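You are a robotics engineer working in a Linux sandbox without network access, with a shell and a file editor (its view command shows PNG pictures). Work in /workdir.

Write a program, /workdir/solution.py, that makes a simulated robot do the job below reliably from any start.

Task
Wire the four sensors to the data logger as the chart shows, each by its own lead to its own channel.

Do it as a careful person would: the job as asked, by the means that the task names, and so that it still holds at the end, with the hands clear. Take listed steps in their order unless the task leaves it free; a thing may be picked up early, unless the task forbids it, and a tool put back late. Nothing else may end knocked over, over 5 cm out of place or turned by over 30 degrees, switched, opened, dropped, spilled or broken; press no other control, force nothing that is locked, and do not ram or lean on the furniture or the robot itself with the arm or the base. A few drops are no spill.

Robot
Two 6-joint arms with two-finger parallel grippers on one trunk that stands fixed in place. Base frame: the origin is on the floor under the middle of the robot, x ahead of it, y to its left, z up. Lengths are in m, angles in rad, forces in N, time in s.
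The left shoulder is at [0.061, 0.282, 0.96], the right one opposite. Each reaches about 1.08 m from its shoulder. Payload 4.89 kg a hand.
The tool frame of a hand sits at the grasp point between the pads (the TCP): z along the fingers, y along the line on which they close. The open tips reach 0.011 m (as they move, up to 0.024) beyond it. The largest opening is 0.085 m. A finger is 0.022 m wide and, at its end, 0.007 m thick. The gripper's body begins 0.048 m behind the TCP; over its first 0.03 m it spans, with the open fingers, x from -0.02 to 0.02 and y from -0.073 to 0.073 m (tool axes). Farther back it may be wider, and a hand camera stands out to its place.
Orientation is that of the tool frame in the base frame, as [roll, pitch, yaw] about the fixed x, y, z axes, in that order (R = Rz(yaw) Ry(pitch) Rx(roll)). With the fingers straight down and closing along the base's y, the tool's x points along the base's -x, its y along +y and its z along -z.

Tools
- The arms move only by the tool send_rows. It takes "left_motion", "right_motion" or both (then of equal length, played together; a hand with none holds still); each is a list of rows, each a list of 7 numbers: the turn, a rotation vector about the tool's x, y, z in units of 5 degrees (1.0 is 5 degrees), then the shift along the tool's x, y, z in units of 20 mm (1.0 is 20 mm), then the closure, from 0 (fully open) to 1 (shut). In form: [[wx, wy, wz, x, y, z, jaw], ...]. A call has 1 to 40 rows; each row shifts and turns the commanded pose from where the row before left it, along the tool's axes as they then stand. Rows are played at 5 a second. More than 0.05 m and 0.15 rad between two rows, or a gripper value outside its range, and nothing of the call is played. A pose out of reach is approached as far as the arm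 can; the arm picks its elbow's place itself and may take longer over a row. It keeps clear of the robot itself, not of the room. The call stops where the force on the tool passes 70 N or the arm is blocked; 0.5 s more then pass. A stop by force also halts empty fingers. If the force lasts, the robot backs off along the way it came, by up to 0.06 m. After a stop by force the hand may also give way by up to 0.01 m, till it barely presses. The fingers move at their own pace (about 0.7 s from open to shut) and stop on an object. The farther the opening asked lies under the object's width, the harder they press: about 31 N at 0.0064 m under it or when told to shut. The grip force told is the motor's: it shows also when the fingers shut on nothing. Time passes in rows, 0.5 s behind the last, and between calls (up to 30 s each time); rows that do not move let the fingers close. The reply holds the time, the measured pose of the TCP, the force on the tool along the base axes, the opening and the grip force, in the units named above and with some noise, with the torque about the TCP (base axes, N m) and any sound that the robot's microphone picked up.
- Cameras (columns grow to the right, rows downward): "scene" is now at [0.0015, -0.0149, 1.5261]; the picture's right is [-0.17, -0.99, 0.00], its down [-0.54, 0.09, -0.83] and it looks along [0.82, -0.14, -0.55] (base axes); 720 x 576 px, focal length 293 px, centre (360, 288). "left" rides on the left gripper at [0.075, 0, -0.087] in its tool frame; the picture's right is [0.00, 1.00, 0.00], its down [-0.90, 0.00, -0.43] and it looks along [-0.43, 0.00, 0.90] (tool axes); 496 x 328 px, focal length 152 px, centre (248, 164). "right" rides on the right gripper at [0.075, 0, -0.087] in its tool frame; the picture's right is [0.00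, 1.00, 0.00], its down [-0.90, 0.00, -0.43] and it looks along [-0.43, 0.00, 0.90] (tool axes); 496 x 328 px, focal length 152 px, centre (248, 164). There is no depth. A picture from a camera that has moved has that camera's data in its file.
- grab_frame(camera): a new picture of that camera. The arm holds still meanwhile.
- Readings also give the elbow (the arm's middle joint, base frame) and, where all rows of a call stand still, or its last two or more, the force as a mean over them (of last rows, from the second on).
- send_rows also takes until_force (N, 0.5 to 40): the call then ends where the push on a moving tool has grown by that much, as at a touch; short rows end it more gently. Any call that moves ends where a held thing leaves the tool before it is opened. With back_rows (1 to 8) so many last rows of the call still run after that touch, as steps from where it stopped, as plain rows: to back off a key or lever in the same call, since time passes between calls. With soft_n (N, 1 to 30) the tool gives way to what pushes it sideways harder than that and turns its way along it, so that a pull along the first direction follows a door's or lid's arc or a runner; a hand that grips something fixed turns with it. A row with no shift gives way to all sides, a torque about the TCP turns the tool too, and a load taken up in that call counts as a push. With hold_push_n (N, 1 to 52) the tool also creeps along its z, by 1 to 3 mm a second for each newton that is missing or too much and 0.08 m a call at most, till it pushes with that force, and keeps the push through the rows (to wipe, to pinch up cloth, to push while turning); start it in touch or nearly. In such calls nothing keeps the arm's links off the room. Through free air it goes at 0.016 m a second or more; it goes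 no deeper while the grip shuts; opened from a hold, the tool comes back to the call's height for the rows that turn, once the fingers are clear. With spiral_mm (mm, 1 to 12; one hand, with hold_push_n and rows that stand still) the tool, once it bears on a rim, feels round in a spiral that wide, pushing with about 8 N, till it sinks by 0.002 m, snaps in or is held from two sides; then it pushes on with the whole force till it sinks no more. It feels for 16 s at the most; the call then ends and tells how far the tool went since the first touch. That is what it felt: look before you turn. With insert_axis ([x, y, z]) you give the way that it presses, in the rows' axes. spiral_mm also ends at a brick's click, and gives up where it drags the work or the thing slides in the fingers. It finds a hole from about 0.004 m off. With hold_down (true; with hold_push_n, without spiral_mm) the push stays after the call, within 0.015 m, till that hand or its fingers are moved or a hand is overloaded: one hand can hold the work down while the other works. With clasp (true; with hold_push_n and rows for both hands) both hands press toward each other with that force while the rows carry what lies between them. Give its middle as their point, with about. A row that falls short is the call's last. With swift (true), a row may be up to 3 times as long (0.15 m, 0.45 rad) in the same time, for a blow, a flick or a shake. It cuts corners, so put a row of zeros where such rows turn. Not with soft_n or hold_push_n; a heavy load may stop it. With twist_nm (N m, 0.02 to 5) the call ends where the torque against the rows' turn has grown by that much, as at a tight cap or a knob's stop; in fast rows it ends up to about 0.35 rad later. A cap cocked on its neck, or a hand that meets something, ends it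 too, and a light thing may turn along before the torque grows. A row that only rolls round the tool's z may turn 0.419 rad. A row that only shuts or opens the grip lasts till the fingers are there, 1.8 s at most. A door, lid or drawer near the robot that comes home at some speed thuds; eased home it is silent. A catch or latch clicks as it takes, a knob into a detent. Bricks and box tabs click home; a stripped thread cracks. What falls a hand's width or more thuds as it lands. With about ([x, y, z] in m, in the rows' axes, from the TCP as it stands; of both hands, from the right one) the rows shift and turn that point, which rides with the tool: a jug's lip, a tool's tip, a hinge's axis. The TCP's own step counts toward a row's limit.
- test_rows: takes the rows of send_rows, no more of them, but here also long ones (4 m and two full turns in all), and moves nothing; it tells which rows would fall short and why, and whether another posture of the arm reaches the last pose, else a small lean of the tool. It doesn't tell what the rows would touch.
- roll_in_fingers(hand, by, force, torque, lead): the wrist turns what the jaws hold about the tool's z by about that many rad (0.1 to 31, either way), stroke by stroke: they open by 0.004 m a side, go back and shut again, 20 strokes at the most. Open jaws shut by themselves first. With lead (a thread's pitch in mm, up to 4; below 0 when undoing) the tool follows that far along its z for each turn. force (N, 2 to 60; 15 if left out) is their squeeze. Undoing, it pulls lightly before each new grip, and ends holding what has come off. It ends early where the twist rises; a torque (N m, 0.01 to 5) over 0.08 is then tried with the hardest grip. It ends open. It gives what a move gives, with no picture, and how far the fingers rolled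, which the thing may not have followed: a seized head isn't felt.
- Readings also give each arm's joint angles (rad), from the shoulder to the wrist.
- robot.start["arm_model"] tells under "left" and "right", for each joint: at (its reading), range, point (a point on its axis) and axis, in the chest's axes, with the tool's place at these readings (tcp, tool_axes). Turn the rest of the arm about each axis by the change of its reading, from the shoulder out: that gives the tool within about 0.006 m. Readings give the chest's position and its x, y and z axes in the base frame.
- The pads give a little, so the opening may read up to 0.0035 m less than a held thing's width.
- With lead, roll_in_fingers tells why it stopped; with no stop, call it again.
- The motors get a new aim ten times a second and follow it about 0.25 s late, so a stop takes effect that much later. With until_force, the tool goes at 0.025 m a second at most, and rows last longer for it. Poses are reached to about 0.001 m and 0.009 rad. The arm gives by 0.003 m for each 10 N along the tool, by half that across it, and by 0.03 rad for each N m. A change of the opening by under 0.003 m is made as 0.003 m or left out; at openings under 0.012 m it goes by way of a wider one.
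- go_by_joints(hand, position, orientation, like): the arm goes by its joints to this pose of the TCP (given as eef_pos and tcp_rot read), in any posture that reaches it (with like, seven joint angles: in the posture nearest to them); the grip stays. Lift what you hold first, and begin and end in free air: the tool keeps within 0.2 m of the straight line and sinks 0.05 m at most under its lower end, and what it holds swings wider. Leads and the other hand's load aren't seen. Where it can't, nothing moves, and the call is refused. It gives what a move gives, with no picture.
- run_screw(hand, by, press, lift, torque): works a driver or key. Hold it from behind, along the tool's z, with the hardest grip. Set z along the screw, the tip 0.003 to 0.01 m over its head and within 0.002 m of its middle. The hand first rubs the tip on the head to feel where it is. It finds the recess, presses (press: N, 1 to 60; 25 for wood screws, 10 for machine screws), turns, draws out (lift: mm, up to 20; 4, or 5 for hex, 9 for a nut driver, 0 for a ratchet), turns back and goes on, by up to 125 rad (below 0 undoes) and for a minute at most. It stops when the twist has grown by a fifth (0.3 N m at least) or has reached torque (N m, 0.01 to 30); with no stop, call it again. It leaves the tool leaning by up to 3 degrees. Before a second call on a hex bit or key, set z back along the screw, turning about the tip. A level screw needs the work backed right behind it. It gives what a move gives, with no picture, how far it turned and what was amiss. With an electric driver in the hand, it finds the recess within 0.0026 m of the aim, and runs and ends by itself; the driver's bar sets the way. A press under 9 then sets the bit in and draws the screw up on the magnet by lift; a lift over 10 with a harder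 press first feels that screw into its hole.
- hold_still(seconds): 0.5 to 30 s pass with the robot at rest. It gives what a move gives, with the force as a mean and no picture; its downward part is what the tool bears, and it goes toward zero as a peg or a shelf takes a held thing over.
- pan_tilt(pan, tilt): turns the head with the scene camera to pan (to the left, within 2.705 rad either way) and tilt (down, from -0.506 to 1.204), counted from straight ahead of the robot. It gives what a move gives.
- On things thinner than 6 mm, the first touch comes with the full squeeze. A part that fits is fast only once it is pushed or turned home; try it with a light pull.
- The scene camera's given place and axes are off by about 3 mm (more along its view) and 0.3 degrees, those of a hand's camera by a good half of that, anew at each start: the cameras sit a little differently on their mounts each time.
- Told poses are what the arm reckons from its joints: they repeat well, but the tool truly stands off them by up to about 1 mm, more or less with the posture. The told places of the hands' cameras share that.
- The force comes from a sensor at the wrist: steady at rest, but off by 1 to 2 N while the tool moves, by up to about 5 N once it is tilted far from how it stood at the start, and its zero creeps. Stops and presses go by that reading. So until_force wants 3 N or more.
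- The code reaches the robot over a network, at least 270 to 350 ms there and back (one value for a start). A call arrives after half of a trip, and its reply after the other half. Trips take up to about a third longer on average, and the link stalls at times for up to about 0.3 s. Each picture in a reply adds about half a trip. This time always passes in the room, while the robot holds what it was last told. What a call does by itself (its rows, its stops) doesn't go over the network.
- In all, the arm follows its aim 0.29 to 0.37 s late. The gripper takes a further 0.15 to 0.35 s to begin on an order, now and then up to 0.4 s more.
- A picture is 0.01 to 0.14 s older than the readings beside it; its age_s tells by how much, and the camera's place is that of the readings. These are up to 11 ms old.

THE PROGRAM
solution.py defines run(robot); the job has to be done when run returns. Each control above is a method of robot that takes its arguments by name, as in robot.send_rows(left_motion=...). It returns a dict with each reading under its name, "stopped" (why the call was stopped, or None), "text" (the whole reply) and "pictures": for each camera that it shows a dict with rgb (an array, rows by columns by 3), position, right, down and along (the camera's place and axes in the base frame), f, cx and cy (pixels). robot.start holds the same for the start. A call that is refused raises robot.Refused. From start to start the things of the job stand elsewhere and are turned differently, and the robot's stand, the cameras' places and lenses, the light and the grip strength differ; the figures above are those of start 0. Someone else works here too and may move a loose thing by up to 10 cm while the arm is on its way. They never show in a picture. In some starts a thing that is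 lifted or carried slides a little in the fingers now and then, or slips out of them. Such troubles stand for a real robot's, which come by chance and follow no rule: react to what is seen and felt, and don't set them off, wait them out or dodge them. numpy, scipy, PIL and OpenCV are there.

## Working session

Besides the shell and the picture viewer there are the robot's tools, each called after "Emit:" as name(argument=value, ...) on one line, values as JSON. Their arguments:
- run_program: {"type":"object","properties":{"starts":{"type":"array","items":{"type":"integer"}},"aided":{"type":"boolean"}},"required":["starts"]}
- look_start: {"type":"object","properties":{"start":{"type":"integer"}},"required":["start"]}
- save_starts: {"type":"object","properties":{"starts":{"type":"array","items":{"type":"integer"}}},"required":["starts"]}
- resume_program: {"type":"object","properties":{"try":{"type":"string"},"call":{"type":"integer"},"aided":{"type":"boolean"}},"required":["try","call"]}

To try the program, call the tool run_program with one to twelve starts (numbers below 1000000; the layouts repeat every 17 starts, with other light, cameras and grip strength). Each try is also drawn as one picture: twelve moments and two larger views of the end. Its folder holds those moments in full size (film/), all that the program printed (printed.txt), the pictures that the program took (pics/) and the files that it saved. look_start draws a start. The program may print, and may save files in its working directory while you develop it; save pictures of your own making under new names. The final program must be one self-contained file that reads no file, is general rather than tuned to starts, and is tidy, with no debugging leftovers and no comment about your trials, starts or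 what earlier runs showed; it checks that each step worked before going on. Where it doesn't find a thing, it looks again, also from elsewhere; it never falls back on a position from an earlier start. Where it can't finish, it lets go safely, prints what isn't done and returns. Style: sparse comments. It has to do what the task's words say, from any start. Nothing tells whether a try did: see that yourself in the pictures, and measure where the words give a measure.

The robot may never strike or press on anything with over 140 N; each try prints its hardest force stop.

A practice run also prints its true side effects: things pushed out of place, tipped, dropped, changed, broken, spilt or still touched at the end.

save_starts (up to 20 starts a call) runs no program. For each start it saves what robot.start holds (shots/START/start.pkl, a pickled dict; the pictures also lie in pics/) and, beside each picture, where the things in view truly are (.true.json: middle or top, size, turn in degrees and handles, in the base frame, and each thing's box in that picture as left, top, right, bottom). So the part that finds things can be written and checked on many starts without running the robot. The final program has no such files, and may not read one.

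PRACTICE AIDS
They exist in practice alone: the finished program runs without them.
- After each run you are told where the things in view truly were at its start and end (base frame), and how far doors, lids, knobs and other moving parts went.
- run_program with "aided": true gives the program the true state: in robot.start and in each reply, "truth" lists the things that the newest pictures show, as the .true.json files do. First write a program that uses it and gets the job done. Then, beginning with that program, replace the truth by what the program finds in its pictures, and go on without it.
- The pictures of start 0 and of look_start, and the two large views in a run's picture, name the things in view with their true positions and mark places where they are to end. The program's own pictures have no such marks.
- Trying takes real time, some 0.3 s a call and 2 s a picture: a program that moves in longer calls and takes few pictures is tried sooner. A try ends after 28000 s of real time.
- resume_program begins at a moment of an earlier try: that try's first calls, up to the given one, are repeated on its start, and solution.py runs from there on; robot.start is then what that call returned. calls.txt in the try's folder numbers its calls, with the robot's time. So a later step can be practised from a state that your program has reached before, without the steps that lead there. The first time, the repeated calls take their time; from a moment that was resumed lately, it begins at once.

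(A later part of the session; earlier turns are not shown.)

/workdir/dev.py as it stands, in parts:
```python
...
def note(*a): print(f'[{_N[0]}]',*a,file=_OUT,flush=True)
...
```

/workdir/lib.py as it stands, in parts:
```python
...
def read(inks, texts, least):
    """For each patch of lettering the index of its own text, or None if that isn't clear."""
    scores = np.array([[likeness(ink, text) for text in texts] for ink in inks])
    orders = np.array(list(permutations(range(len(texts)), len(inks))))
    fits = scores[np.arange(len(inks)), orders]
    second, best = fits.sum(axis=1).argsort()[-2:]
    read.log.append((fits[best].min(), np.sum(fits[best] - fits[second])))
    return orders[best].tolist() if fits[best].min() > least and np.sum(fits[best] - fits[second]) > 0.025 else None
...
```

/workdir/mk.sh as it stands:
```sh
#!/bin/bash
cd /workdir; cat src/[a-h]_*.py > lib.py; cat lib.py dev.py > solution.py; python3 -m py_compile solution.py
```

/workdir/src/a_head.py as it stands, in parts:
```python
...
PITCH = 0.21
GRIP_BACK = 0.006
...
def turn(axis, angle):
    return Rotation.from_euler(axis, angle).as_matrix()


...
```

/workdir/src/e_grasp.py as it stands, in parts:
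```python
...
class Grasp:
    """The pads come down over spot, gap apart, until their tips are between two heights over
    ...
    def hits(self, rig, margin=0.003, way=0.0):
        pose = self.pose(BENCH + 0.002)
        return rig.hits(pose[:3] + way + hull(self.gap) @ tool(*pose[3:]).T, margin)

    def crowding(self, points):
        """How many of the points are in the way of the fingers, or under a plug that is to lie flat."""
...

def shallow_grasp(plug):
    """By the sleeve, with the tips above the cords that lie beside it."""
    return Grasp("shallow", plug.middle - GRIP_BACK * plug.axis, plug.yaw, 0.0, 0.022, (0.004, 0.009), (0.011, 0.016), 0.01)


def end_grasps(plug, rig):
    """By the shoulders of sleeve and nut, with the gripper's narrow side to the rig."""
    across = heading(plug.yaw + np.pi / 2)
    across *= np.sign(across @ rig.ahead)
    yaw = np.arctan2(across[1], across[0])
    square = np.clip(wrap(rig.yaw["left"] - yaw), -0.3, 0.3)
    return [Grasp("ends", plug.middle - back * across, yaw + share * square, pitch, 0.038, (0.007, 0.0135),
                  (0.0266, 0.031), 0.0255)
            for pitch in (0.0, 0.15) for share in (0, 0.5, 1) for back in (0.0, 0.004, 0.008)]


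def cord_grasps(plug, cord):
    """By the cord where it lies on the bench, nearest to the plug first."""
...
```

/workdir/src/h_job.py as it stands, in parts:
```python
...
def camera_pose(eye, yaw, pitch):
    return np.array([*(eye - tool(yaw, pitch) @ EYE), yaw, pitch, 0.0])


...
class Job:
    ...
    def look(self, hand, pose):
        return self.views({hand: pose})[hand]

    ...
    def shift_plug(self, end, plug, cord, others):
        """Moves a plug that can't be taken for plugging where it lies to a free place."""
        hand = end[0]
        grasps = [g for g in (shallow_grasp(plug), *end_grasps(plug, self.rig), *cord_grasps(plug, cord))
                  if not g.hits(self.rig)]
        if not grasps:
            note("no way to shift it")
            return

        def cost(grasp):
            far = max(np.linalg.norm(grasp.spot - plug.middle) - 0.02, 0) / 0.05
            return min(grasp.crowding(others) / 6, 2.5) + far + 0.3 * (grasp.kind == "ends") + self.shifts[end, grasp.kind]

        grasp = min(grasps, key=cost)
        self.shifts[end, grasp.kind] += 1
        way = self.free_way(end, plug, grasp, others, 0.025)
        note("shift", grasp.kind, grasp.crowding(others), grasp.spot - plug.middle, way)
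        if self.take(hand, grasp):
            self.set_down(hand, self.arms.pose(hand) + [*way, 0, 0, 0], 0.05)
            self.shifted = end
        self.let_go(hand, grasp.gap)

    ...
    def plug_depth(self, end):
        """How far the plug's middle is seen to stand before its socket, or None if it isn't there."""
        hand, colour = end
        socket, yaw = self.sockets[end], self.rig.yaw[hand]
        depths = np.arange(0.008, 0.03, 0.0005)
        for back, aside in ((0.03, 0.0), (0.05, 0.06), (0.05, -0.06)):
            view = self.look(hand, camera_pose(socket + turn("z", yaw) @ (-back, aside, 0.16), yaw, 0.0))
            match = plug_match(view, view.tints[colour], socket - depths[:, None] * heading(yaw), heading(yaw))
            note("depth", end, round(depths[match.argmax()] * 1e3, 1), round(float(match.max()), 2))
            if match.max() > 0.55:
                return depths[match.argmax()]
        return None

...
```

```bash
cd /workdir; cat > brief.sh <<'E'
#!/bin/bash
# brief.sh run [from to]
awk -v a=${2:-0} -v b=${3:-99999} '{n=substr($1,2)+0; if(n>=a && n<=b) print}' runs/$1/log.txt | grep -vE " plugs \{| stage | eased | carried " | sed -E 's/ t=[0-9.]+//; s/ p=\[[^]]*\]//; s/stopped in row.*as muc?/touch/; s/the (left|right) tool went since the first touch/went/; s/ g=[0-9.]+//; s/  +/ /g; s/, /,/g; s/\(.(left|right).,.([a-z]+).\)/\1 \2/' | cut -c1-130
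E
./brief.sh 011_start0 0 200; python3 sq.py 011_start0
```

```text
[6] offset {'left': array([ 0.0007,-0.0005,-0.0012]),'right': array([0.0006,0.0001,0.0004])}
[21] rig [0.8498 0.1047 0.7874] [ 0.8488 -0.227 0.7873] {'left': np.float64(0.0018571107526548225),'right': np.float64(0.001615298
[24] read [0.91 0.11 0.8 0.6 0.8 0.73 0.91 0.07]
[27] == connect left green 0 [0.8258 0.2193 0.7464] 1.69
[29] hover [-0.0006 -0.0002 0. ] 0.01 0.99
[29] deep True 13 False
[29] shift ends 0 [-0.0079 -0.0011 0. ] [-0.0566 0.0566 0. ]
[32] down 0.0110 F=[0.3,-0.2,0.6] w=0.0384 touch
[34] grip F=[-0.1,0.3,2.4] w=0.0279
[41] plugs (8,8)
[41] == connect left green 1 [0.7686 0.2746 0.7464] 1.72
[43] hover [ 0.0006 -0.0005 0. ] 0.02 1.0
[43] deep False 0 False
[46] down 0.0010 F=[-0.4,0.6,-0.1] w=0.0224 touch
[48] grip F=[-0.4,0.2,-0.6] w=0.0141
[51] truth - held [1.1 0. 0.8] 90 91.0
[53] touch [-7.6 -0.8 0.2 5.0 0.0 ] F=[0.1,-0.1,0.1] w=0.0141 touchh
[54] push [-7.4 -0.6 0.2 1.4 -0.9 ] F=[-6.3,-0.8,1.2] w=0.0141
[55] push [-6.2 -0.3 0.1 1.8 -2. ] F=[-9.5,0.2,1.6] w=0.0141
[56] push [-5.5 -0.6 0.2 3.8 -6. ] F=[-14.0,0.7,2.2] w=0.0141
[57] push [ -4.1 -0.4 0.3 3.0 -10.9 ] F=[-19.8,2.1,3.0] w=0.0141
[58] push [ -1.2 -0.5 0.2 1.8 -11. ] F=[-16.2,0.8,1.2] w=0.0141 heard: snap
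[63] depth left green 15.5 0.98
[66] plugs (7,7)
[66] == connect right yellow 0 [ 0.8046 -0.3262 0.7463] -1.39
[68] hover [-0.0013 -0.0016 0. ] -0.07 1.0
[68] deep True 9 False
[68] shift ends 0 [0. 0. 0.] [-0.023 -0.0554 0. ]
[71] down 0.0104 F=[-0.5,0.0,-0.1] w=0.0384 touch
[73] grip F=[-1.2,-1.0,1.9] w=0.0279
[80] plugs (7,7)
[80] == connect right yellow 1 [ 0.7798 -0.3814 0.7463] -1.45
[82] hover [-0.0001 -0.0012 0. ] -0.04 1.0
[82] deep False 0 False
[85] down 0.0005 F=[0.1,-0.1,0.1] w=0.022 touch
[87] grip F=[-0.2,-0.2,-0.4] w=0.0141
[89] truth - held [ 0.9 -0.3 1.1] 90 91.0
[91] touch [-6.7 -0.2 0.0 -1.1 -1. ] F=[0.1,0.2,-0.8] w=0.0141 touch
[92] push [-6.4 -0.0 0.1 -3.5 -5.9 ] F=[-7.3,-2.4,0.5] w=0.0141
[93] push [-5.5 -0.2 0.2 -5.8 -3.9 ] F=[-9.5,-2.2,0.7] w=0.0141
[94] push [-3.8 -0.6 0.1 -6.8 -7.9 ] F=[-14.1,-2.4,1.5] w=0.0141
[95] push [-1.3 -0.5 0.2 -4.8 -8.9 ] F=[-13.2,-1.9,-0.7] w=0.0141
[96] push [ 0.3 -0.5 0.3 -4.8 -8.9 ] F=[-15.1,-2.6,-0.2] w=0.0141 heard: snap
[101] depth right yellow 13.0 1.0
[104] plugs (6,6)
[104] == connect right green 0 [ 0.8364 -0.3523 0.7463] -1.6
[106] hover [-0.0013 -0.0016 0. ] -0.01 1.0
[106] deep True 0 False
[106] shift ends 0 [-0.004 0.0002 0. ] [-0.06 0. 0. ]
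[109] down 0.0083 F=[-0.1,0.1,0.2] w=0.038
[110] grip F=[-1.7,-0.3,5.0] w=0.0279
[117] plugs (6,6)
[117] == connect right green 1 [ 0.777 -0.3526 0.7463] -1.77
[119] hover [ 0.0002 -0.0014 0. ] -0.0 1.0
[119] deep False 0 False
[122] down 0.0006 F=[-0.5,-0.4,-0.7] w=0.0217 touch
[124] grip F=[-0.5,-0.4,-1.4] w=0.0137
[127] truth - held [ 0.7 -0.8 0.8] 90 -91.0
[129] touch [-8.7 -0.6 -0.1 1.2 0.0 ] F=[-0.8,0.3,-0.7] w=0.0137 touch
[130] push [-7.1 -0.3 -0.1 -1.1 -1.9 ] F=[-3.2,-2.0,-0.9] w=0.0137
[131] push [-5.2 -0.2 0.0 -1.5 -3.9 ] F=[-5.8,-1.8,-0.5] w=0.0137
[132] push [-4.2 -0.3 -0.0 -1.3 -6.9 ] F=[-8.8,-2.1,0.4] w=0.0137
[133] push [-1.3 -0.5 0.3 0.8 -7.9 ] F=[-9.7,-1.3,0.7] w=0.0137
[134] push [ 0.4 -0.4 -0.0 3.2 -7.9 ] F=[-10.5,0.1,0.6] w=0.0137 heard: snap
[139] depth right green 13.5 1.0
[142] plugs (5,5)
[142] == connect left red 0 [0.7177 0.2162 0.7464] 1.47
[144] hover [0.0013 0.0003 0. ] -0.01 1.0
[144] deep False 160 False
[144] shift cord 0 [-0.0097 -0.068 -0.0034] [-0.035 0. 0. ]
[147] down 0.0009 F=[0.4,-0.2,0.9] w=0.0137 touch
[149] grip F=[0.7,0.2,0.4] w=0.0036
[156] plugs (5,5)
[156] == connect left red 1 [0.685 0.2164 0.7464] 1.46
[158] hover [ 0.001 -0.0001 0. ] -0.01 0.98
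[158] deep False 6 False
[158] shift ends 0 [0. 0. 0.] [-0.025 0. 0. ]
[161] down 0.0111 F=[0.4,-0.2,1.2] w=0.038 touch
[163] grip F=[0.2,0.4,2.8] w=0.0279
[170] plugs (5,5)
[170] == connect left red 2 [0.6597 0.2162 0.7464] 1.53
[172] hover [0.0008 0.0006 0. ] -0.0 0.98
[172] deep False 0 False
[175] down 0.0009 F=[-0.1,0.5,-0.2] w=0.022 touch
[177] grip F=[-0.3,0.7,-0.5] w=0.0141
[179] truth - held [0.5 0. 0.8] 90 79.0
[181] touch [-8.1 -0.5 -0.5 7.0 5.0 ] F=[-0.1,-0.6,-0.2] w=0.0141 touchh
[182] push [-7.7 -0.4 -0.4 6.0 -0.9 ] F=[-5.4,-1.6,0.8] w=0.0141
[183] push [-6.6 -0.6 -0.2 5.4 -3.9 ] F=[-9.5,-0.6,1.2] w=0.0141
[184] push [-5.2 -0.7 0.1 7.4 -6.9 ] F=[-13.2,0.3,1.5] w=0.0141
[185] push [ -4.1 -0.5 0.0 5.4 -10.9 ] F=[-18.6,-0.4,2.3] w=0.0141
[186] push [-0.6 -0.6 -0.1 5.4 -6.9 ] F=[-14.4,-0.4,2.4] w=0.0141 heard: snap
[191] depth left red 14.0 0.97
[194] plugs (4,4)
[194] == connect left blue 0 [0.8305 0.2935 0.7464] 1.47
[196] hover [ 0. -0.0009 0. ] 0.06 0.98
[196] deep False 0 False
[199] down 0.0010 F=[-0.3,0.6,-0.2] w=0.0217 touch
```

View /workdir/v/seq.png

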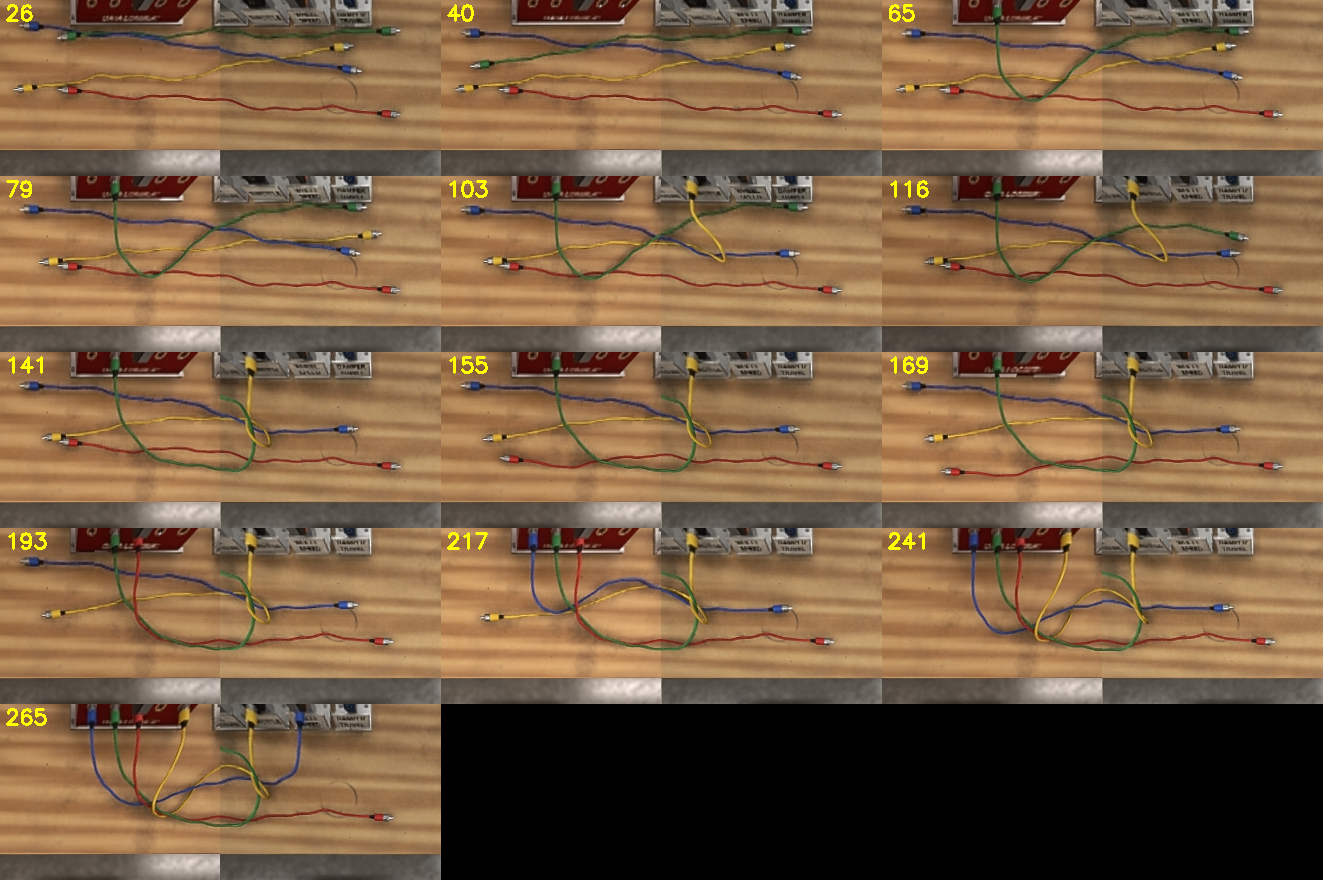

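```bash
cd /workdir; ./brief.sh 011_start3 | grep -v " push " | head -120; python3 sq.py 011_start3
```

```text
[6] offset {'left': array([ 0.0025,0.0009,-0.0038]),'right': array([ 0.0019,-0.0014,0.0011])}
[21] rig [0.9003 0.1055 0.787 ] [ 0.8999 -0.2281 0.7879] {'left': np.float64(-0.009003521173685636),'right': np.float64(0.00357486
[24] read [0.9 0.08 0.8 0.6 0.8 0.71 0.91 0.1 ]
[27] == connect right green 0 [ 0.8729 -0.331 0.7469] -1.39
[29] hover [-0.0013 -0.0019 0. ] -0.06 1.0
[29] deep True 77 False
[29] shift ends 0 [-0.004 -0.0005 0. ] [-0.0924 0.0383 0. ]
[32] down 0.0109 F=[0.3,0.7,0.7] w=0.038 touch
[34] grip F=[0.7,-0.1,2.4] w=0.0281
[41] plugs (8,8)
[41] == connect right green 1 [ 0.7781 -0.2991 0.7469] -1.76
[43] hover [ 0.0012 -0.0009 0. ] 0.02 1.0
[43] deep False 0 False
[46] down 0.0011 F=[0.2,0.7,0.9] w=0.0224 touch
[48] grip F=[-0.3,0.6,0.1] w=0.0135
[51] truth - held [ 0.5 -0.1 0.1] 90 87.0
[53] touch [-7.0 0.5 0.3 -2.8 1.0 ] F=[3.4,0.2,-1.9] w=0.0139 touch
[63] !! right hand out of reach,approached as far as the arm can: row 3 (row 3: the arm is stretched; short by 0.016 m and 0.052 r
[64] depth right green 13.0 1.0
[67] plugs (7,7)
[67] == connect right blue 0 [ 0.8958 -0.4077 0.7469] -1.45
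[69] hover [-0.0001 -0.0002 0. ] -0.02 1.0
[69] deep True 0 False
[69] no way to shift it
[72] plugs (7,7)
[72] == connect right blue 1 [ 0.8956 -0.4078 0.7469] -1.49
[74] hover [-0.0006 -0.0005 0. ] 0.01 0.99
[74] deep True 0 False
[74] no way to shift it
[77] plugs (7,7)
[77] == connect right blue 2 [ 0.896 -0.4073 0.7469] -1.45
[79] hover [-0.0004 -0.0009 0. ] -0.02 1.0
[79] deep True 0 False
[79] no way to shift it
[82] plugs (7,7)
[82] == connect left red 0 [0.7296 0.1856 0.746 ] 1.6
[84] hover [0.0014 0.0013 0. ] 0.0 0.96
[84] deep False 0 False
[87] down 0.0015 F=[-0.9,0.1,-0.4] w=0.0215 touch
[89] grip F=[-0.8,0.3,-0.6] w=0.0139
[91] truth - held [ 0.2 -1.4 1.1] 90 92.0
[93] touch [-8.1 0.0 -0.2 7.2 -1. ] F=[0.0,-0.4,-1.3] w=0.0139 touchh
[102] !! left hand out of reach,approached as far as the arm can: row 3 (row 3: the arm is stretched; short by 0.016 m and 0.052 r
[103] depth left red 14.0 0.96
[106] plugs (6,6)
[106] == connect left blue 0 [0.8301 0.2263 0.746 ] 1.72
[108] hover [0.0005 0.0012 0. ] 0.04 0.94
[108] deep True 67 False
[108] shift shallow 2 [ 0.0011 -0.0059 0. ] [-0.045 0. 0. ]
[111] down 0.0058 F=[-0.2,-0.1,1.0] w=0.0215 touch
[113] grip F=[-0.4,-0.1,0.2] w=0.0139
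[120] plugs (6,6)
[120] == connect left blue 1 [0.7896 0.2271 0.746 ] 1.92
[122] hover [0.0004 0.002 0. ] -0.0 0.95
[122] deep False 16 False
[122] shift ends 0 [0. 0. 0.] [-0.0231 -0.0096 0. ]
[125] down 0.0112 F=[-0.4,-0.4,0.9] w=0.0383 touch
[127] grip F=[-0.9,0.0,2.7] w=0.0281
[134] plugs (6,6)
[134] == connect left blue 2 [0.7674 0.2189 0.746 ] 2.12
[136] hover [0.0004 0.0022 0. ] -0.03 0.96
[136] deep False 0 False
[139] down 0.0014 F=[0.2,0.5,0.7] w=0.0215 touch
[141] grip F=[-0.3,0.8,-0.4] w=0.0139
[144] truth - held [-0.2 -1.5 1.4] 88 93.0
[146] touch [-8.0 -0.1 0.4 5.2 2. ] F=[-1.2,-0.8,-0.9] w=0.0139 touchh
[156] depth left blue 15.5 0.99
[159] plugs (5,5)
[159] == connect left yellow 0 [0.772 0.1521 0.746 ] 1.92
[161] hover [0.0005 0.0028 0. ] 0.0 0.99
[161] deep False 0 False
[164] down 0.0015 F=[-0.6,0.7,0.3] w=0.0224 touch
[166] grip F=[-0.7,0.7,0.3] w=0.0139
[169] truth - held [ 0.3 -1.1 1.8] 87 121.0
[171] touch [-9.0 0.2 0.3 -6.9 2.0 ] F=[-1.2,-0.8,-0.6] w=0.0139 touchh
[181] !! left hand out of reach,approached as far as the arm can: row 2 (row 2: joint 3 at its end (1 is at the shoulder); short b
[182] depth left yellow 14.0 0.93
[185] plugs (4,4)
[185] == connect right red 0 [ 0.74 -0.4433 0.7469] -1.55
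[187] hover [ 0.0005 -0.0008 0. ] -0.01 1.0
[187] deep False 0 False
[190] down 0.0008 F=[0.7,0.5,0.8] w=0.0215 touch
[192] grip F=[0.9,0.4,0.3] w=0.0139
[194] truth - held [ 0.4 -0.7 -0.4] 90 -88.0
[196] touch [-9.6 0.0 -0.0 -0.0 5. ] F=[2.4,0.6,-0.9] w=0.0139 touch
[206] depth right red 14.0 1.0
[209] plugs (3,3)
[209] == connect left green 0 [0.7895 0.3266 0.746 ] 1.76
[211] hover [0.0013 0.0009 0. ] -0.01 0.98
[211] deep False 0 False
[214] down 0.0015 F=[-0.8,0.6,0.7] w=0.0224 touch
[216] grip F=[-0.8,0.5,0.1] w=0.0135
[219] truth - held [ 0. -0.8 1. ] 90 -91.0
[221] touch [-8.8 0.4 0.2 -0.8 -0.9 ] F=[-0.5,-0.5,-1.0] w=0.0135 touchh
[230] !! left hand out of reach,approached as far as the arm can: row 3 (row 3: joint 3 at its end (1 is at the shoulder); short b
[231] depth left green 15.0 0.99
[234] plugs (2,2)
[234] == connect right yellow 0 [ 0.8211 -0.4662 0.7469] -1.65
[236] hover [ 0.0003 -0.0008 0. ] -0.02 0.99
[236] deep False 0 False
[239] down 0.0010 F=[0.4,1.1,-0.8] w=0.0215 touch
[241] grip F=[-0.4,0.5,-0.8] w=0.0139
[243] truth - held [ 1.2 0.2 -0.1] 90 -90.0
[245] touch [-7.7 -0.1 0.0 5.6 1.0 ] F=[3.8,-0.1,-1.3] w=0.0139 touch
[255] depth right yellow 15.0 1.0
[258] plugs (1,1)
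[258] == connect right blue 3 [ 0.8952 -0.3992 0.7469] -1.5
[260] hover [-0.0003 -0.0018 0. ] -0.04 0.92
[260] deep True 0 False
[260] no way to shift it
[263] plugs (1,1)
[263] == connect right blue 4 [ 0.8953 -0.3997 0.7469] -1.47
[265] hover [-0.0002 -0.0015 0. ] -0.1 0.92
[265] deep True 0 False
[265] no way to shift it
[268] plugs (1,1)
[268] == connect right blue 5 [ 0.8956 -0.3997 0.7469] -1.45
[270] hover [-0.0002 -0.0017 0. ] -0.08 0.92
[270] deep True 0 False
[270] no way to shift it
```

View /workdir/v/seq.png

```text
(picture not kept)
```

```bash
cd /workdir; cat > ed.py <<'E'
def sub(path, *pairs):
    s=open(path).read()
    for a,b in pairs:
        assert s.count(a)==1,(path,a,s.count(a))
        s=s.replace(a,b)
    open(path,'w').write(s)
def cut(path,a,b,new=''):
    s=open(path).read(); i=s.index(a); j=s.index(b,i) if b else len(s)
    open(path,'w').write(s[:i]+new+s[j:])
E
python3 - <<'E'
from ed import *
cut('src/e_grasp.py','def shallow_grasp','def end_grasps','''def shallow_grasps(plug):
    """By the sleeve or the nut, with the tips above the cords that lie beside it."""
    return [Grasp("shallow", plug.middle + along * plug.axis, plug.yaw, 0.0, 0.022, (0.004, 0.009), (0.011, 0.016), 0.01)
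            for along in (-GRIP_BACK, 0.0, 0.006, 0.013)]


''')
sub('src/h_job.py',('''        grasps = [g for g in (shallow_grasp(plug), *end_grasps(plug, self.rig), *cord_grasps(plug, cord))
                  if not g.hits(self.rig)]
        if not grasps:
            note("no way to shift it")
            return

        def cost(grasp):
            far = max(np.linalg.norm(grasp.spot - plug.middle) - 0.02, 0) / 0.05
            return min(grasp.crowding(others) / 6, 2.5) + far + 0.3 * (grasp.kind == "ends") + self.shifts[end, grasp.kind]
''','''        grasps = shallow_grasps(plug) + end_grasps(plug, self.rig) + cord_grasps(plug, cord)
        grasps = [grasp for grasp in grasps if not grasp.hits(self.rig, -0.003)]
        if not grasps:
            note("no way to shift it")
            return

        def cost(grasp):
            tight = sum(grasp.hits(self.rig, margin) for margin in (0.0, 0.003))
            far = max(np.linalg.norm(grasp.spot - plug.middle) - 0.02, 0) / 0.05
            return (2 * tight + min(grasp.crowding(others) / 6, 2.5) + far + 0.3 * (grasp.kind == "ends")
                    + self.shifts[end, grasp.kind])
'''),('''((0.03, 0.0), (0.05, 0.06), (0.05, -0.06)):
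            view = self.look(hand, camera_pose(socket + turn("z", yaw) @ (-back, aside, 0.16), yaw, 0.0))''',
'''((0.06, 0.0), (0.07, 0.06), (0.07, -0.06)):
            view = self.look(hand, camera_pose(socket + turn("z", yaw) @ (-back, aside, 0.15), yaw, PITCH))'''))
E
./mk.sh
cat > stat.py <<'E'
# one line per handling step of the runs given
import sys,re,glob
for run in sorted(sum((glob.glob('runs/'+a) for a in sys.argv[1:]),[])):
    out=[]; cur=None
    for l in open(run+'/log.txt'):
        n=l.split(']')[0][1:]
        if m:=re.search(r"== connect \('(\w)\w+', '(\w)",l): cur=[f"{n}:{m[1].upper()}{m[2]}"]; out.append(cur)
        elif cur is None: continue
        elif m:=re.search(r'\] shift (\w+)',l): cur.append(m[1])
        elif 'no way' in l: cur.append('NOWAY')
        elif m:=re.search(r' down (\S+)',l): cur.append('d%.1f'%(float(m[1])*1e3))
        elif m:=re.search(r' grip .* w=(\S+)',l): cur.append('w%.1f'%(float(m[1])*1e3))
        elif ' spiral ' in l: cur.append('SPIRAL')
        elif re.search(r' (stage|carried) .*stopped',l): cur.append('CARRYSTOP')
        elif m:=re.search(r'!! (.{0,50})',l): cur.append('!'+m[1])
        elif m:=re.search(r'\] depth .*\) (\S+) (\S+)',l):
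            if float(m[2])<0.8 or abs(float(m[1])-14.5)>2.1: cur.append(f'depth{m[1]}/{m[2]}')
        if 'snap' in l:
            m=re.search(r'F=\[(\S+),',l); cur.append('OK%d'%-float(m[1]))
    print(run[5:],'|',' | '.join(' '.join(c) for c in out))
E
mv stat.py st.py; python3 st.py '011_start[04]'
```

```text
011_start0 | 27:Lg ends d11.0 w27.9 | 41:Lg d1.0 w14.1 OK16 | 66:Ry ends d10.4 w27.9 | 80:Ry d0.5 w14.1 OK15 | 104:Rg ends d8.3 w27.9 | 117:Rg d0.6 w13.7 OK10 | 142:Lr cord d0.9 w3.6 | 156:Lr ends d11.1 w27.9 | 170:Lr d0.9 w14.1 OK14 | 194:Lb d1.0 w14.1 OK16 | 218:Ly d0.8 w14.1 OK12 !left hand out of reach, approached as far as the a | 242:Rb d0.6 w14.1 OK17 | 266:Rr d0.8 w14.1 OK10 !left hand out of reach, approached as far as the a
011_start4 | 27:Lr d1.0 w14.0 OK19 | 52:Ly d0.9 w13.5 OK10 | 76:Lg d1.0 w14.0 OK16 | 100:Lb d1.2 w14.0 OK11 | 123:Rg d1.4 w14.0 OK8 | 148:Ry d1.1 w14.0 OK9 | 171:Rb d1.1 w13.5 OK9 | 195:Rr d0.9 w13.5 OK17
```

Emit:
run_program(starts=[3,5,6,7,8,9], aided=true)

```text
start 3: the program ran to its end; ended at 743 s after 307 calls; force stops 0; side effects: none; picture: runs/012_start3/film.png
truly, at the start (base frame, m): green lead middle [0.843, -0.017, 0.744]; green plug middle [0.8, 0.298, 0.747], turned 6.0 degrees; green plug middle [0.87, -0.334, 0.747], turned -173.0 degrees; yellow lead middle [0.815, -0.161, 0.743]; yellow plug middle [0.77, 0.153, 0.747], turned 19.0 degrees; yellow plug middle [0.826, -0.481, 0.747], turned -178.0 degrees; blue lead middle [0.873, -0.092, 0.744]; blue plug middle [0.829, 0.223, 0.747], turned 11.0 degrees; blue plug middle [0.893, -0.409, 0.747], turned -174.0 degrees; red lead middle [0.735, -0.134, 0.743]; red plug middle [0.73, 0.187, 0.747], turned -180.0 degrees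; red plug middle [0.74, -0.455, 0.747], turned -179.0 degrees
truly, at the end (base frame, m): green lead middle [0.77, 0.049, 0.759]; green plug middle [0.885, 0.144, 0.788], turned -90.0 degrees; green plug middle [0.885, -0.106, 0.788], turned 98.0 degrees; yellow lead middle [0.775, -0.127, 0.76]; yellow plug middle [0.886, 0.027, 0.788], turned 85.0 degrees; yellow plug middle [0.885, -0.187, 0.788], turned -86.0 degrees; blue lead middle [0.778, -0.059, 0.758]; blue plug middle [0.885, 0.182, 0.788], turned 93.0 degrees; blue plug middle [0.886, -0.269, 0.788], turned 93.0 degrees; red lead middle [0.769, -0.127, 0.759]; red plug middle [0.885, 0.104, 0.787], turned 74.0 degrees; red plug middle [0.886, -0.351, 0.788], turned -98.0 degrees
OIL PRESSURE: green lead to CH 2
THROTTLE: yellow lead to CH 5
WHEEL SPEED: blue lead to CH 1
DAMPER TRAVEL: red lead to CH 3
seated 8 setbacks 5

start 5: the program ran to its end; ended at 701 s after 290 calls; force stops 0; side effects: none; picture: runs/012_start5/film.png
truly, at the start (base frame, m): green lead middle [0.827, 0.106, 0.744]; green plug middle [0.909, 0.415, 0.747], turned 168.0 degrees; green plug middle [0.778, -0.206, 0.747], turned 1.0 degrees; yellow lead middle [0.838, 0.034, 0.743]; yellow plug middle [0.78, 0.344, 0.747], turned 4.0 degrees; yellow plug middle [0.878, -0.272, 0.747], turned -11.0 degrees; blue lead middle [0.853, -0.011, 0.744]; blue plug middle [0.868, 0.308, 0.747], turned 2.0 degrees; blue plug middle [0.815, -0.328, 0.747], turned 177.0 degrees; red lead middle [0.721, 0.068, 0.743]; red plug middle [0.741, 0.388, 0.747], turned 176.0 degrees; red plug middle [0.7, -0.252, 0.747], turned 176.0 degrees
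truly, at the end (base frame, m): green lead middle [0.802, 0.083, 0.76]; green plug middle [0.884, 0.244, 0.788], turned 87.0 degrees; green plug middle [0.886, -0.005, 0.789], turned -86.0 degrees; yellow lead middle [0.818, 0.022, 0.758]; yellow plug middle [0.885, 0.127, 0.788], turned -90.0 degrees; yellow plug middle [0.886, -0.088, 0.788], turned 79.0 degrees; blue lead middle [0.813, 0.047, 0.758]; blue plug middle [0.886, 0.283, 0.788], turned -88.0 degrees; blue plug middle [0.886, -0.169, 0.788], turned -90.0 degrees; red lead middle [0.768, -0.021, 0.759]; red plug middle [0.884, 0.204, 0.788], turned 75.0 degrees; red plug middle [0.886, -0.251, 0.788], turned 91.0 degrees
OIL PRESSURE: green lead to CH 2
THROTTLE: yellow lead to CH 5
WHEEL SPEED: blue lead to CH 1
DAMPER TRAVEL: red lead to CH 3
seated 8 setbacks 4

start 6: the program ran to its end; ended at 776 s after 335 calls; force stops 0; side effects: none; picture: runs/012_start6/film.png
truly, at the start (base frame, m): green lead middle [0.69, -0.052, 0.743]; green plug middle [0.698, 0.269, 0.747], turned 178.0 degrees; green plug middle [0.683, -0.372, 0.747], turned 178.0 degrees; yellow lead middle [0.798, -0.085, 0.744]; yellow plug middle [0.801, 0.233, 0.747], turned -171.0 degrees; yellow plug middle [0.774, -0.402, 0.747], turned -13.0 degrees; blue lead middle [0.801, -0.206, 0.747]; blue plug middle [0.787, 0.115, 0.747], turned -1.0 degrees; blue plug middle [0.823, -0.527, 0.747], turned -176.0 degrees; red lead middle [0.668, -0.228, 0.743]; red plug middle [0.677, 0.092, 0.747], turned 178.0 degrees; red plug middle [0.659, -0.549, 0.747], turned 178.0 degrees
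truly, at the end (base frame, m): green lead middle [0.679, -0.085, 0.758]; green plug middle [0.836, 0.044, 0.788], turned -79.0 degrees; green plug middle [0.834, -0.205, 0.787], turned -102.0 degrees; yellow lead middle [0.736, -0.104, 0.766]; yellow plug middle [0.834, -0.073, 0.788], turned -94.0 degrees; yellow plug middle [0.836, -0.287, 0.788], turned 90.0 degrees; blue lead middle [0.72, -0.133, 0.758]; blue plug middle [0.836, 0.083, 0.788], turned -88.0 degrees; blue plug middle [0.836, -0.369, 0.788], turned -91.0 degrees; red lead middle [0.717, -0.221, 0.763]; red plug middle [0.835, 0.005, 0.787], turned -28.0 degrees; red plug middle [0.836, -0.451, 0.788], turned -92.0 degrees
OIL PRESSURE: green lead to CH 2
THROTTLE: yellow lead to CH 5
WHEEL SPEED: blue lead to CH 1
DAMPER TRAVEL: red lead to CH 3
seated 8 setbacks 7

start 7: the program ran to its end; ended at 858 s after 367 calls; force stops 0; side effects: none; picture: runs/012_start7/film.png
truly, at the start (base frame, m): green lead middle [0.852, -0.043, 0.743]; green plug middle [0.813, 0.276, 0.747], turned -79.0 degrees; green plug middle [0.892, -0.361, 0.747], turned -173.0 degrees; yellow lead middle [0.713, 0.099, 0.743]; yellow plug middle [0.735, 0.419, 0.747], turned 176.0 degrees; yellow plug middle [0.689, -0.221, 0.747], turned 173.0 degrees; blue lead middle [0.816, 0.03, 0.743]; blue plug middle [0.825, 0.35, 0.747], turned -1.0 degrees; blue plug middle [0.809, -0.291, 0.747], turned 36.0 degrees; red lead middle [0.787, -0.07, 0.744]; red plug middle [0.86, 0.233, 0.747], turned 160.0 degrees; red plug middle [0.8, -0.387, 0.747], turned 6.0 degrees
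truly, at the end (base frame, m): green lead middle [0.806, 0.051, 0.763]; green plug middle [0.886, 0.244, 0.788], turned 92.0 degrees; green plug middle [0.885, -0.006, 0.788], turned -23.0 degrees; yellow lead middle [0.726, 0.019, 0.758]; yellow plug middle [0.886, 0.127, 0.788], turned -64.0 degrees; yellow plug middle [0.886, -0.087, 0.788], turned -93.0 degrees; blue lead middle [0.768, 0.053, 0.758]; blue plug middle [0.885, 0.282, 0.788], turned -88.0 degrees; blue plug middle [0.885, -0.169, 0.788], turned -107.0 degrees; red lead middle [0.768, -0.022, 0.76]; red plug middle [0.885, 0.205, 0.789], turned 103.0 degrees; red plug middle [0.885, -0.251, 0.787], turned -146.0 degrees
OIL PRESSURE: green lead to CH 2
THROTTLE: yellow lead to CH 5
WHEEL SPEED: blue lead to CH 1
DAMPER TRAVEL: red lead to CH 3
seated 8 setbacks 10

start 8: the program ran to its end; ended at 734 s after 314 calls; force stops 0; side effects: none; picture: runs/012_start8/film.png
truly, at the start (base frame, m): green lead middle [0.797, 0.012, 0.743]; green plug middle [0.815, 0.332, 0.747], turned 176.0 degrees; green plug middle [0.78, -0.308, 0.747], turned -178.0 degrees; yellow lead middle [0.756, -0.168, 0.746]; yellow plug middle [0.762, 0.118, 0.747], turned 145.0 degrees; yellow plug middle [0.83, -0.466, 0.747], turned -1.0 degrees; blue lead middle [0.875, -0.099, 0.743]; blue plug middle [0.863, 0.221, 0.747], turned 3.0 degrees; blue plug middle [0.889, -0.42, 0.747], turned 180.0 degrees; red lead middle [0.708, -0.047, 0.743]; red plug middle [0.738, 0.272, 0.747], turned 174.0 degrees; red plug middle [0.678, -0.366, 0.747], turned 174.0 degrees
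truly, at the end (base frame, m): green lead middle [0.74, -0.001, 0.758]; green plug middle [0.886, 0.144, 0.788], turned -51.0 degrees; green plug middle [0.885, -0.105, 0.788], turned -90.0 degrees; yellow lead middle [0.73, -0.058, 0.756]; yellow plug middle [0.884, 0.027, 0.787], turned -85.0 degrees; yellow plug middle [0.886, -0.187, 0.788], turned -91.0 degrees; blue lead middle [0.768, -0.046, 0.757]; blue plug middle [0.886, 0.182, 0.788], turned -82.0 degrees; blue plug middle [0.885, -0.269, 0.788], turned -95.0 degrees; red lead middle [0.771, -0.113, 0.765]; red plug middle [0.885, 0.104, 0.788], turned 71.0 degrees; red plug middle [0.885, -0.351, 0.788], turned -94.0 degrees
OIL PRESSURE: green lead to CH 2
THROTTLE: yellow lead to CH 5
WHEEL SPEED: blue lead to CH 1
DAMPER TRAVEL: red lead to CH 3
seated 8 setbacks 6

start 9: the program ran to its end; ended at 591 s after 246 calls; force stops 0; side effects: none; picture: runs/012_start9/film.png
truly, at the start (base frame, m): green lead middle [0.785, 0.009, 0.743]; green plug middle [0.761, 0.325, 0.747], turned -3.0 degrees; green plug middle [0.808, -0.309, 0.747], turned -175.0 degrees; yellow lead middle [0.786, -0.048, 0.744]; yellow plug middle [0.803, 0.265, 0.747], turned 11.0 degrees; yellow plug middle [0.757, -0.365, 0.747], turned 177.0 degrees; blue lead middle [0.85, -0.035, 0.743]; blue plug middle [0.845, 0.285, 0.747], turned 1.0 degrees; blue plug middle [0.855, -0.356, 0.747], turned 169.0 degrees; red lead middle [0.702, 0.034, 0.743]; red plug middle [0.692, 0.354, 0.747], turned -179.0 degrees; red plug middle [0.712, -0.287, 0.747], turned -178.0 degrees
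truly, at the end (base frame, m): green lead middle [0.737, -0.019, 0.758]; green plug middle [0.885, 0.143, 0.787], turned -6.0 degrees; green plug middle [0.885, -0.106, 0.788], turned -92.0 degrees; yellow lead middle [0.756, -0.034, 0.761]; yellow plug middle [0.885, 0.027, 0.788], turned 103.0 degrees; yellow plug middle [0.886, -0.187, 0.788], turned 90.0 degrees; blue lead middle [0.768, -0.044, 0.758]; blue plug middle [0.885, 0.182, 0.788], turned -89.0 degrees; blue plug middle [0.884, -0.269, 0.788], turned 133.0 degrees; red lead middle [0.767, -0.118, 0.763]; red plug middle [0.885, 0.104, 0.787], turned 40.0 degrees; red plug middle [0.884, -0.351, 0.788], turned -88.0 degrees
OIL PRESSURE: green lead to CH 2
THROTTLE: yellow lead to CH 5
WHEEL SPEED: blue lead to CH 1
DAMPER TRAVEL: red lead to CH 3
seated 8 setbacks 1
```

```bash
cd /workdir; python3 st.py '012_*'; grep -h " read " runs/012_*/log.txt; grep -h "plugs (" runs/012_*/log.txt | awk -F'[(), ]+' '$3!=$4' | head
```

```text
012_start3 | 27:Rg ends d11.0 w28.1 | 41:Rg d1.2 w13.5 OK15 | 67:Rb shallow d3.2 w13.9 | 80:Rb d0.9 w13.5 OK8 | 104:Lr d1.5 w13.9 OK14 | 128:Ly d1.5 w13.9 OK14 | 153:Lb ends d11.3 w28.1 | 167:Lb shallow d5.7 w13.5 | 180:Lb shallow d5.8 w13.9 | 194:Lb d1.2 w13.9 OK15 | 219:Rr d1.1 w13.9 OK9 | 243:Lg d1.3 w13.9 OK12 | 266:Ry d1.1 w13.9 OK15
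012_start5 | 27:Lb ends d11.4 !stopped in row 4 (left hand): the held thing left  w25.3 | 39:Ry ends d11.1 w27.9 | 53:Ry d1.2 w14.1 OK18 | 78:Lr d1.6 w14.1 OK11 | 101:Lg d1.5 w14.1 OK11 | 124:Lb ends d8.7 w27.9 | 138:Lb d1.4 w14.1 OK10 | 162:Ly d1.4 w14.1 OK16 | 187:Rg d1.2 w14.1 OK14 !right hand out of reach, approached as far as the  | 212:Rb shallow d3.5 w14.1 | 225:Rb d1.3 w14.1 OK11 | 250:Rr d1.4 w14.1 OK15 !right hand out of reach, approached as far as the 
012_start6 | 27:Lb ends d11.0 w22.1 | 39:Lr ends d11.1 w28.0 | 53:Lr d1.1 w14.0 OK11 | 77:Lb ends d11.0 w28.0 | 91:Lb d1.2 w14.0 OK17 | 117:Lg d1.2 w14.0 OK13 | 141:Ly d1.2 w14.0 OK17 | 167:Rg cord d1.3 w3.1 | 181:Rg d1.5 w14.0 OK16 | 206:Rb ends d11.2 w28.0 | 220:Rb d1.3 w13.7 OK11 | 243:Rr d1.2 w13.7 OK18 | 268:Ry shallow d3.7 w13.7 | 281:Ry ends d11.2 w28.0 | 295:Ry d1.4 w13.7 OK13
012_start7 | 27:Lr ends d11.3 w27.9 !stopped in row 1 (left hand): the held thing left  CARRYSTOP | 41:Lr ends d11.5 w27.9 !stopped in row 1 (left hand): the held thing left  CARRYSTOP | 55:Lr ends d11.5 !stopped in row 3 (left hand): the held thing left  w25.3 | 67:Ly d1.3 w14.1 OK16 | 91:Lr ends d11.4 !stopped in row 3 (left hand): the held thing left  w25.6 | 103:Ry d1.4 w14.1 OK9 | 126:Rb cord d4.4 | 136:Rg d1.6 w14.1 OK15 | 160:Lr cord d5.6 | 170:Rb shallow d6.1 w14.1 | 184:Rb d1.6 w14.1 OK12 | 208:Rr d1.5 w14.1 OK8 | 231:Lg ends d11.4 w27.9 | 245:Lg d1.3 w13.7 OK13 | 270:Lb d1.3 w14.1 OK13 | 294:Lr cord d1.3 w3.2 | 314:Lr shallow d4.6 w13.7 | 327:Lr d1.1 w14.1 OK11
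012_start8 | 27:Lb shallow d4.2 w14.1 | 40:Lb d1.7 w14.1 OK12 | 65:Ly ends d11.2 w28.2 | 79:Ly d1.4 w14.1 OK9 | 102:Lr d1.6 w14.1 OK12 | 125:Lg d1.8 w14.1 OK22 | 150:Rb ends d7.8 w28.2 | 163:Rb d0.7 w13.4 OK15 | 187:Rg shallow d4.1 w14.1 | 200:Rg ends d10.5 w22.7 | 212:Ry d0.7 w14.1 OK15 | 236:Rr d0.9 w13.4 OK15 | 261:Rg shallow d3.7 w13.4 | 274:Rg d0.9 w13.4 OK9
012_start9 | 27:Lr d1.6 w13.9 OK16 | 51:Rb ends d11.2 w28.1 | 65:Rb d1.2 w13.9 OK9 | 88:Lg d1.4 w13.9 OK13 | 112:Ly d1.4 w13.9 OK9 | 135:Lb d1.4 w13.7 OK10 | 159:Ry d1.3 w13.9 OK10 | 182:Rg d1.3 w13.9 OK12 | 206:Rr d1.5 w13.9 OK13
[24] read [0.89 0.09 0.83 0.67 0.76 0.68 0.89 0.06]
[24] read [0.9  0.08 0.82 0.62 0.79 0.68 0.89 0.05]
[24] read [0.89 0.07 0.79 0.62 0.79 0.75 0.93 0.11]
[24] read [0.92 0.08 0.81 0.57 0.63 0.5  0.91 0.09]
[24] read [0.84 0.07 0.78 0.67 0.77 0.69 0.9  0.08]
[24] read [0.89 0.08 0.85 0.69 0.81 0.77 0.9  0.07]
[270] plugs (1, 2)
```

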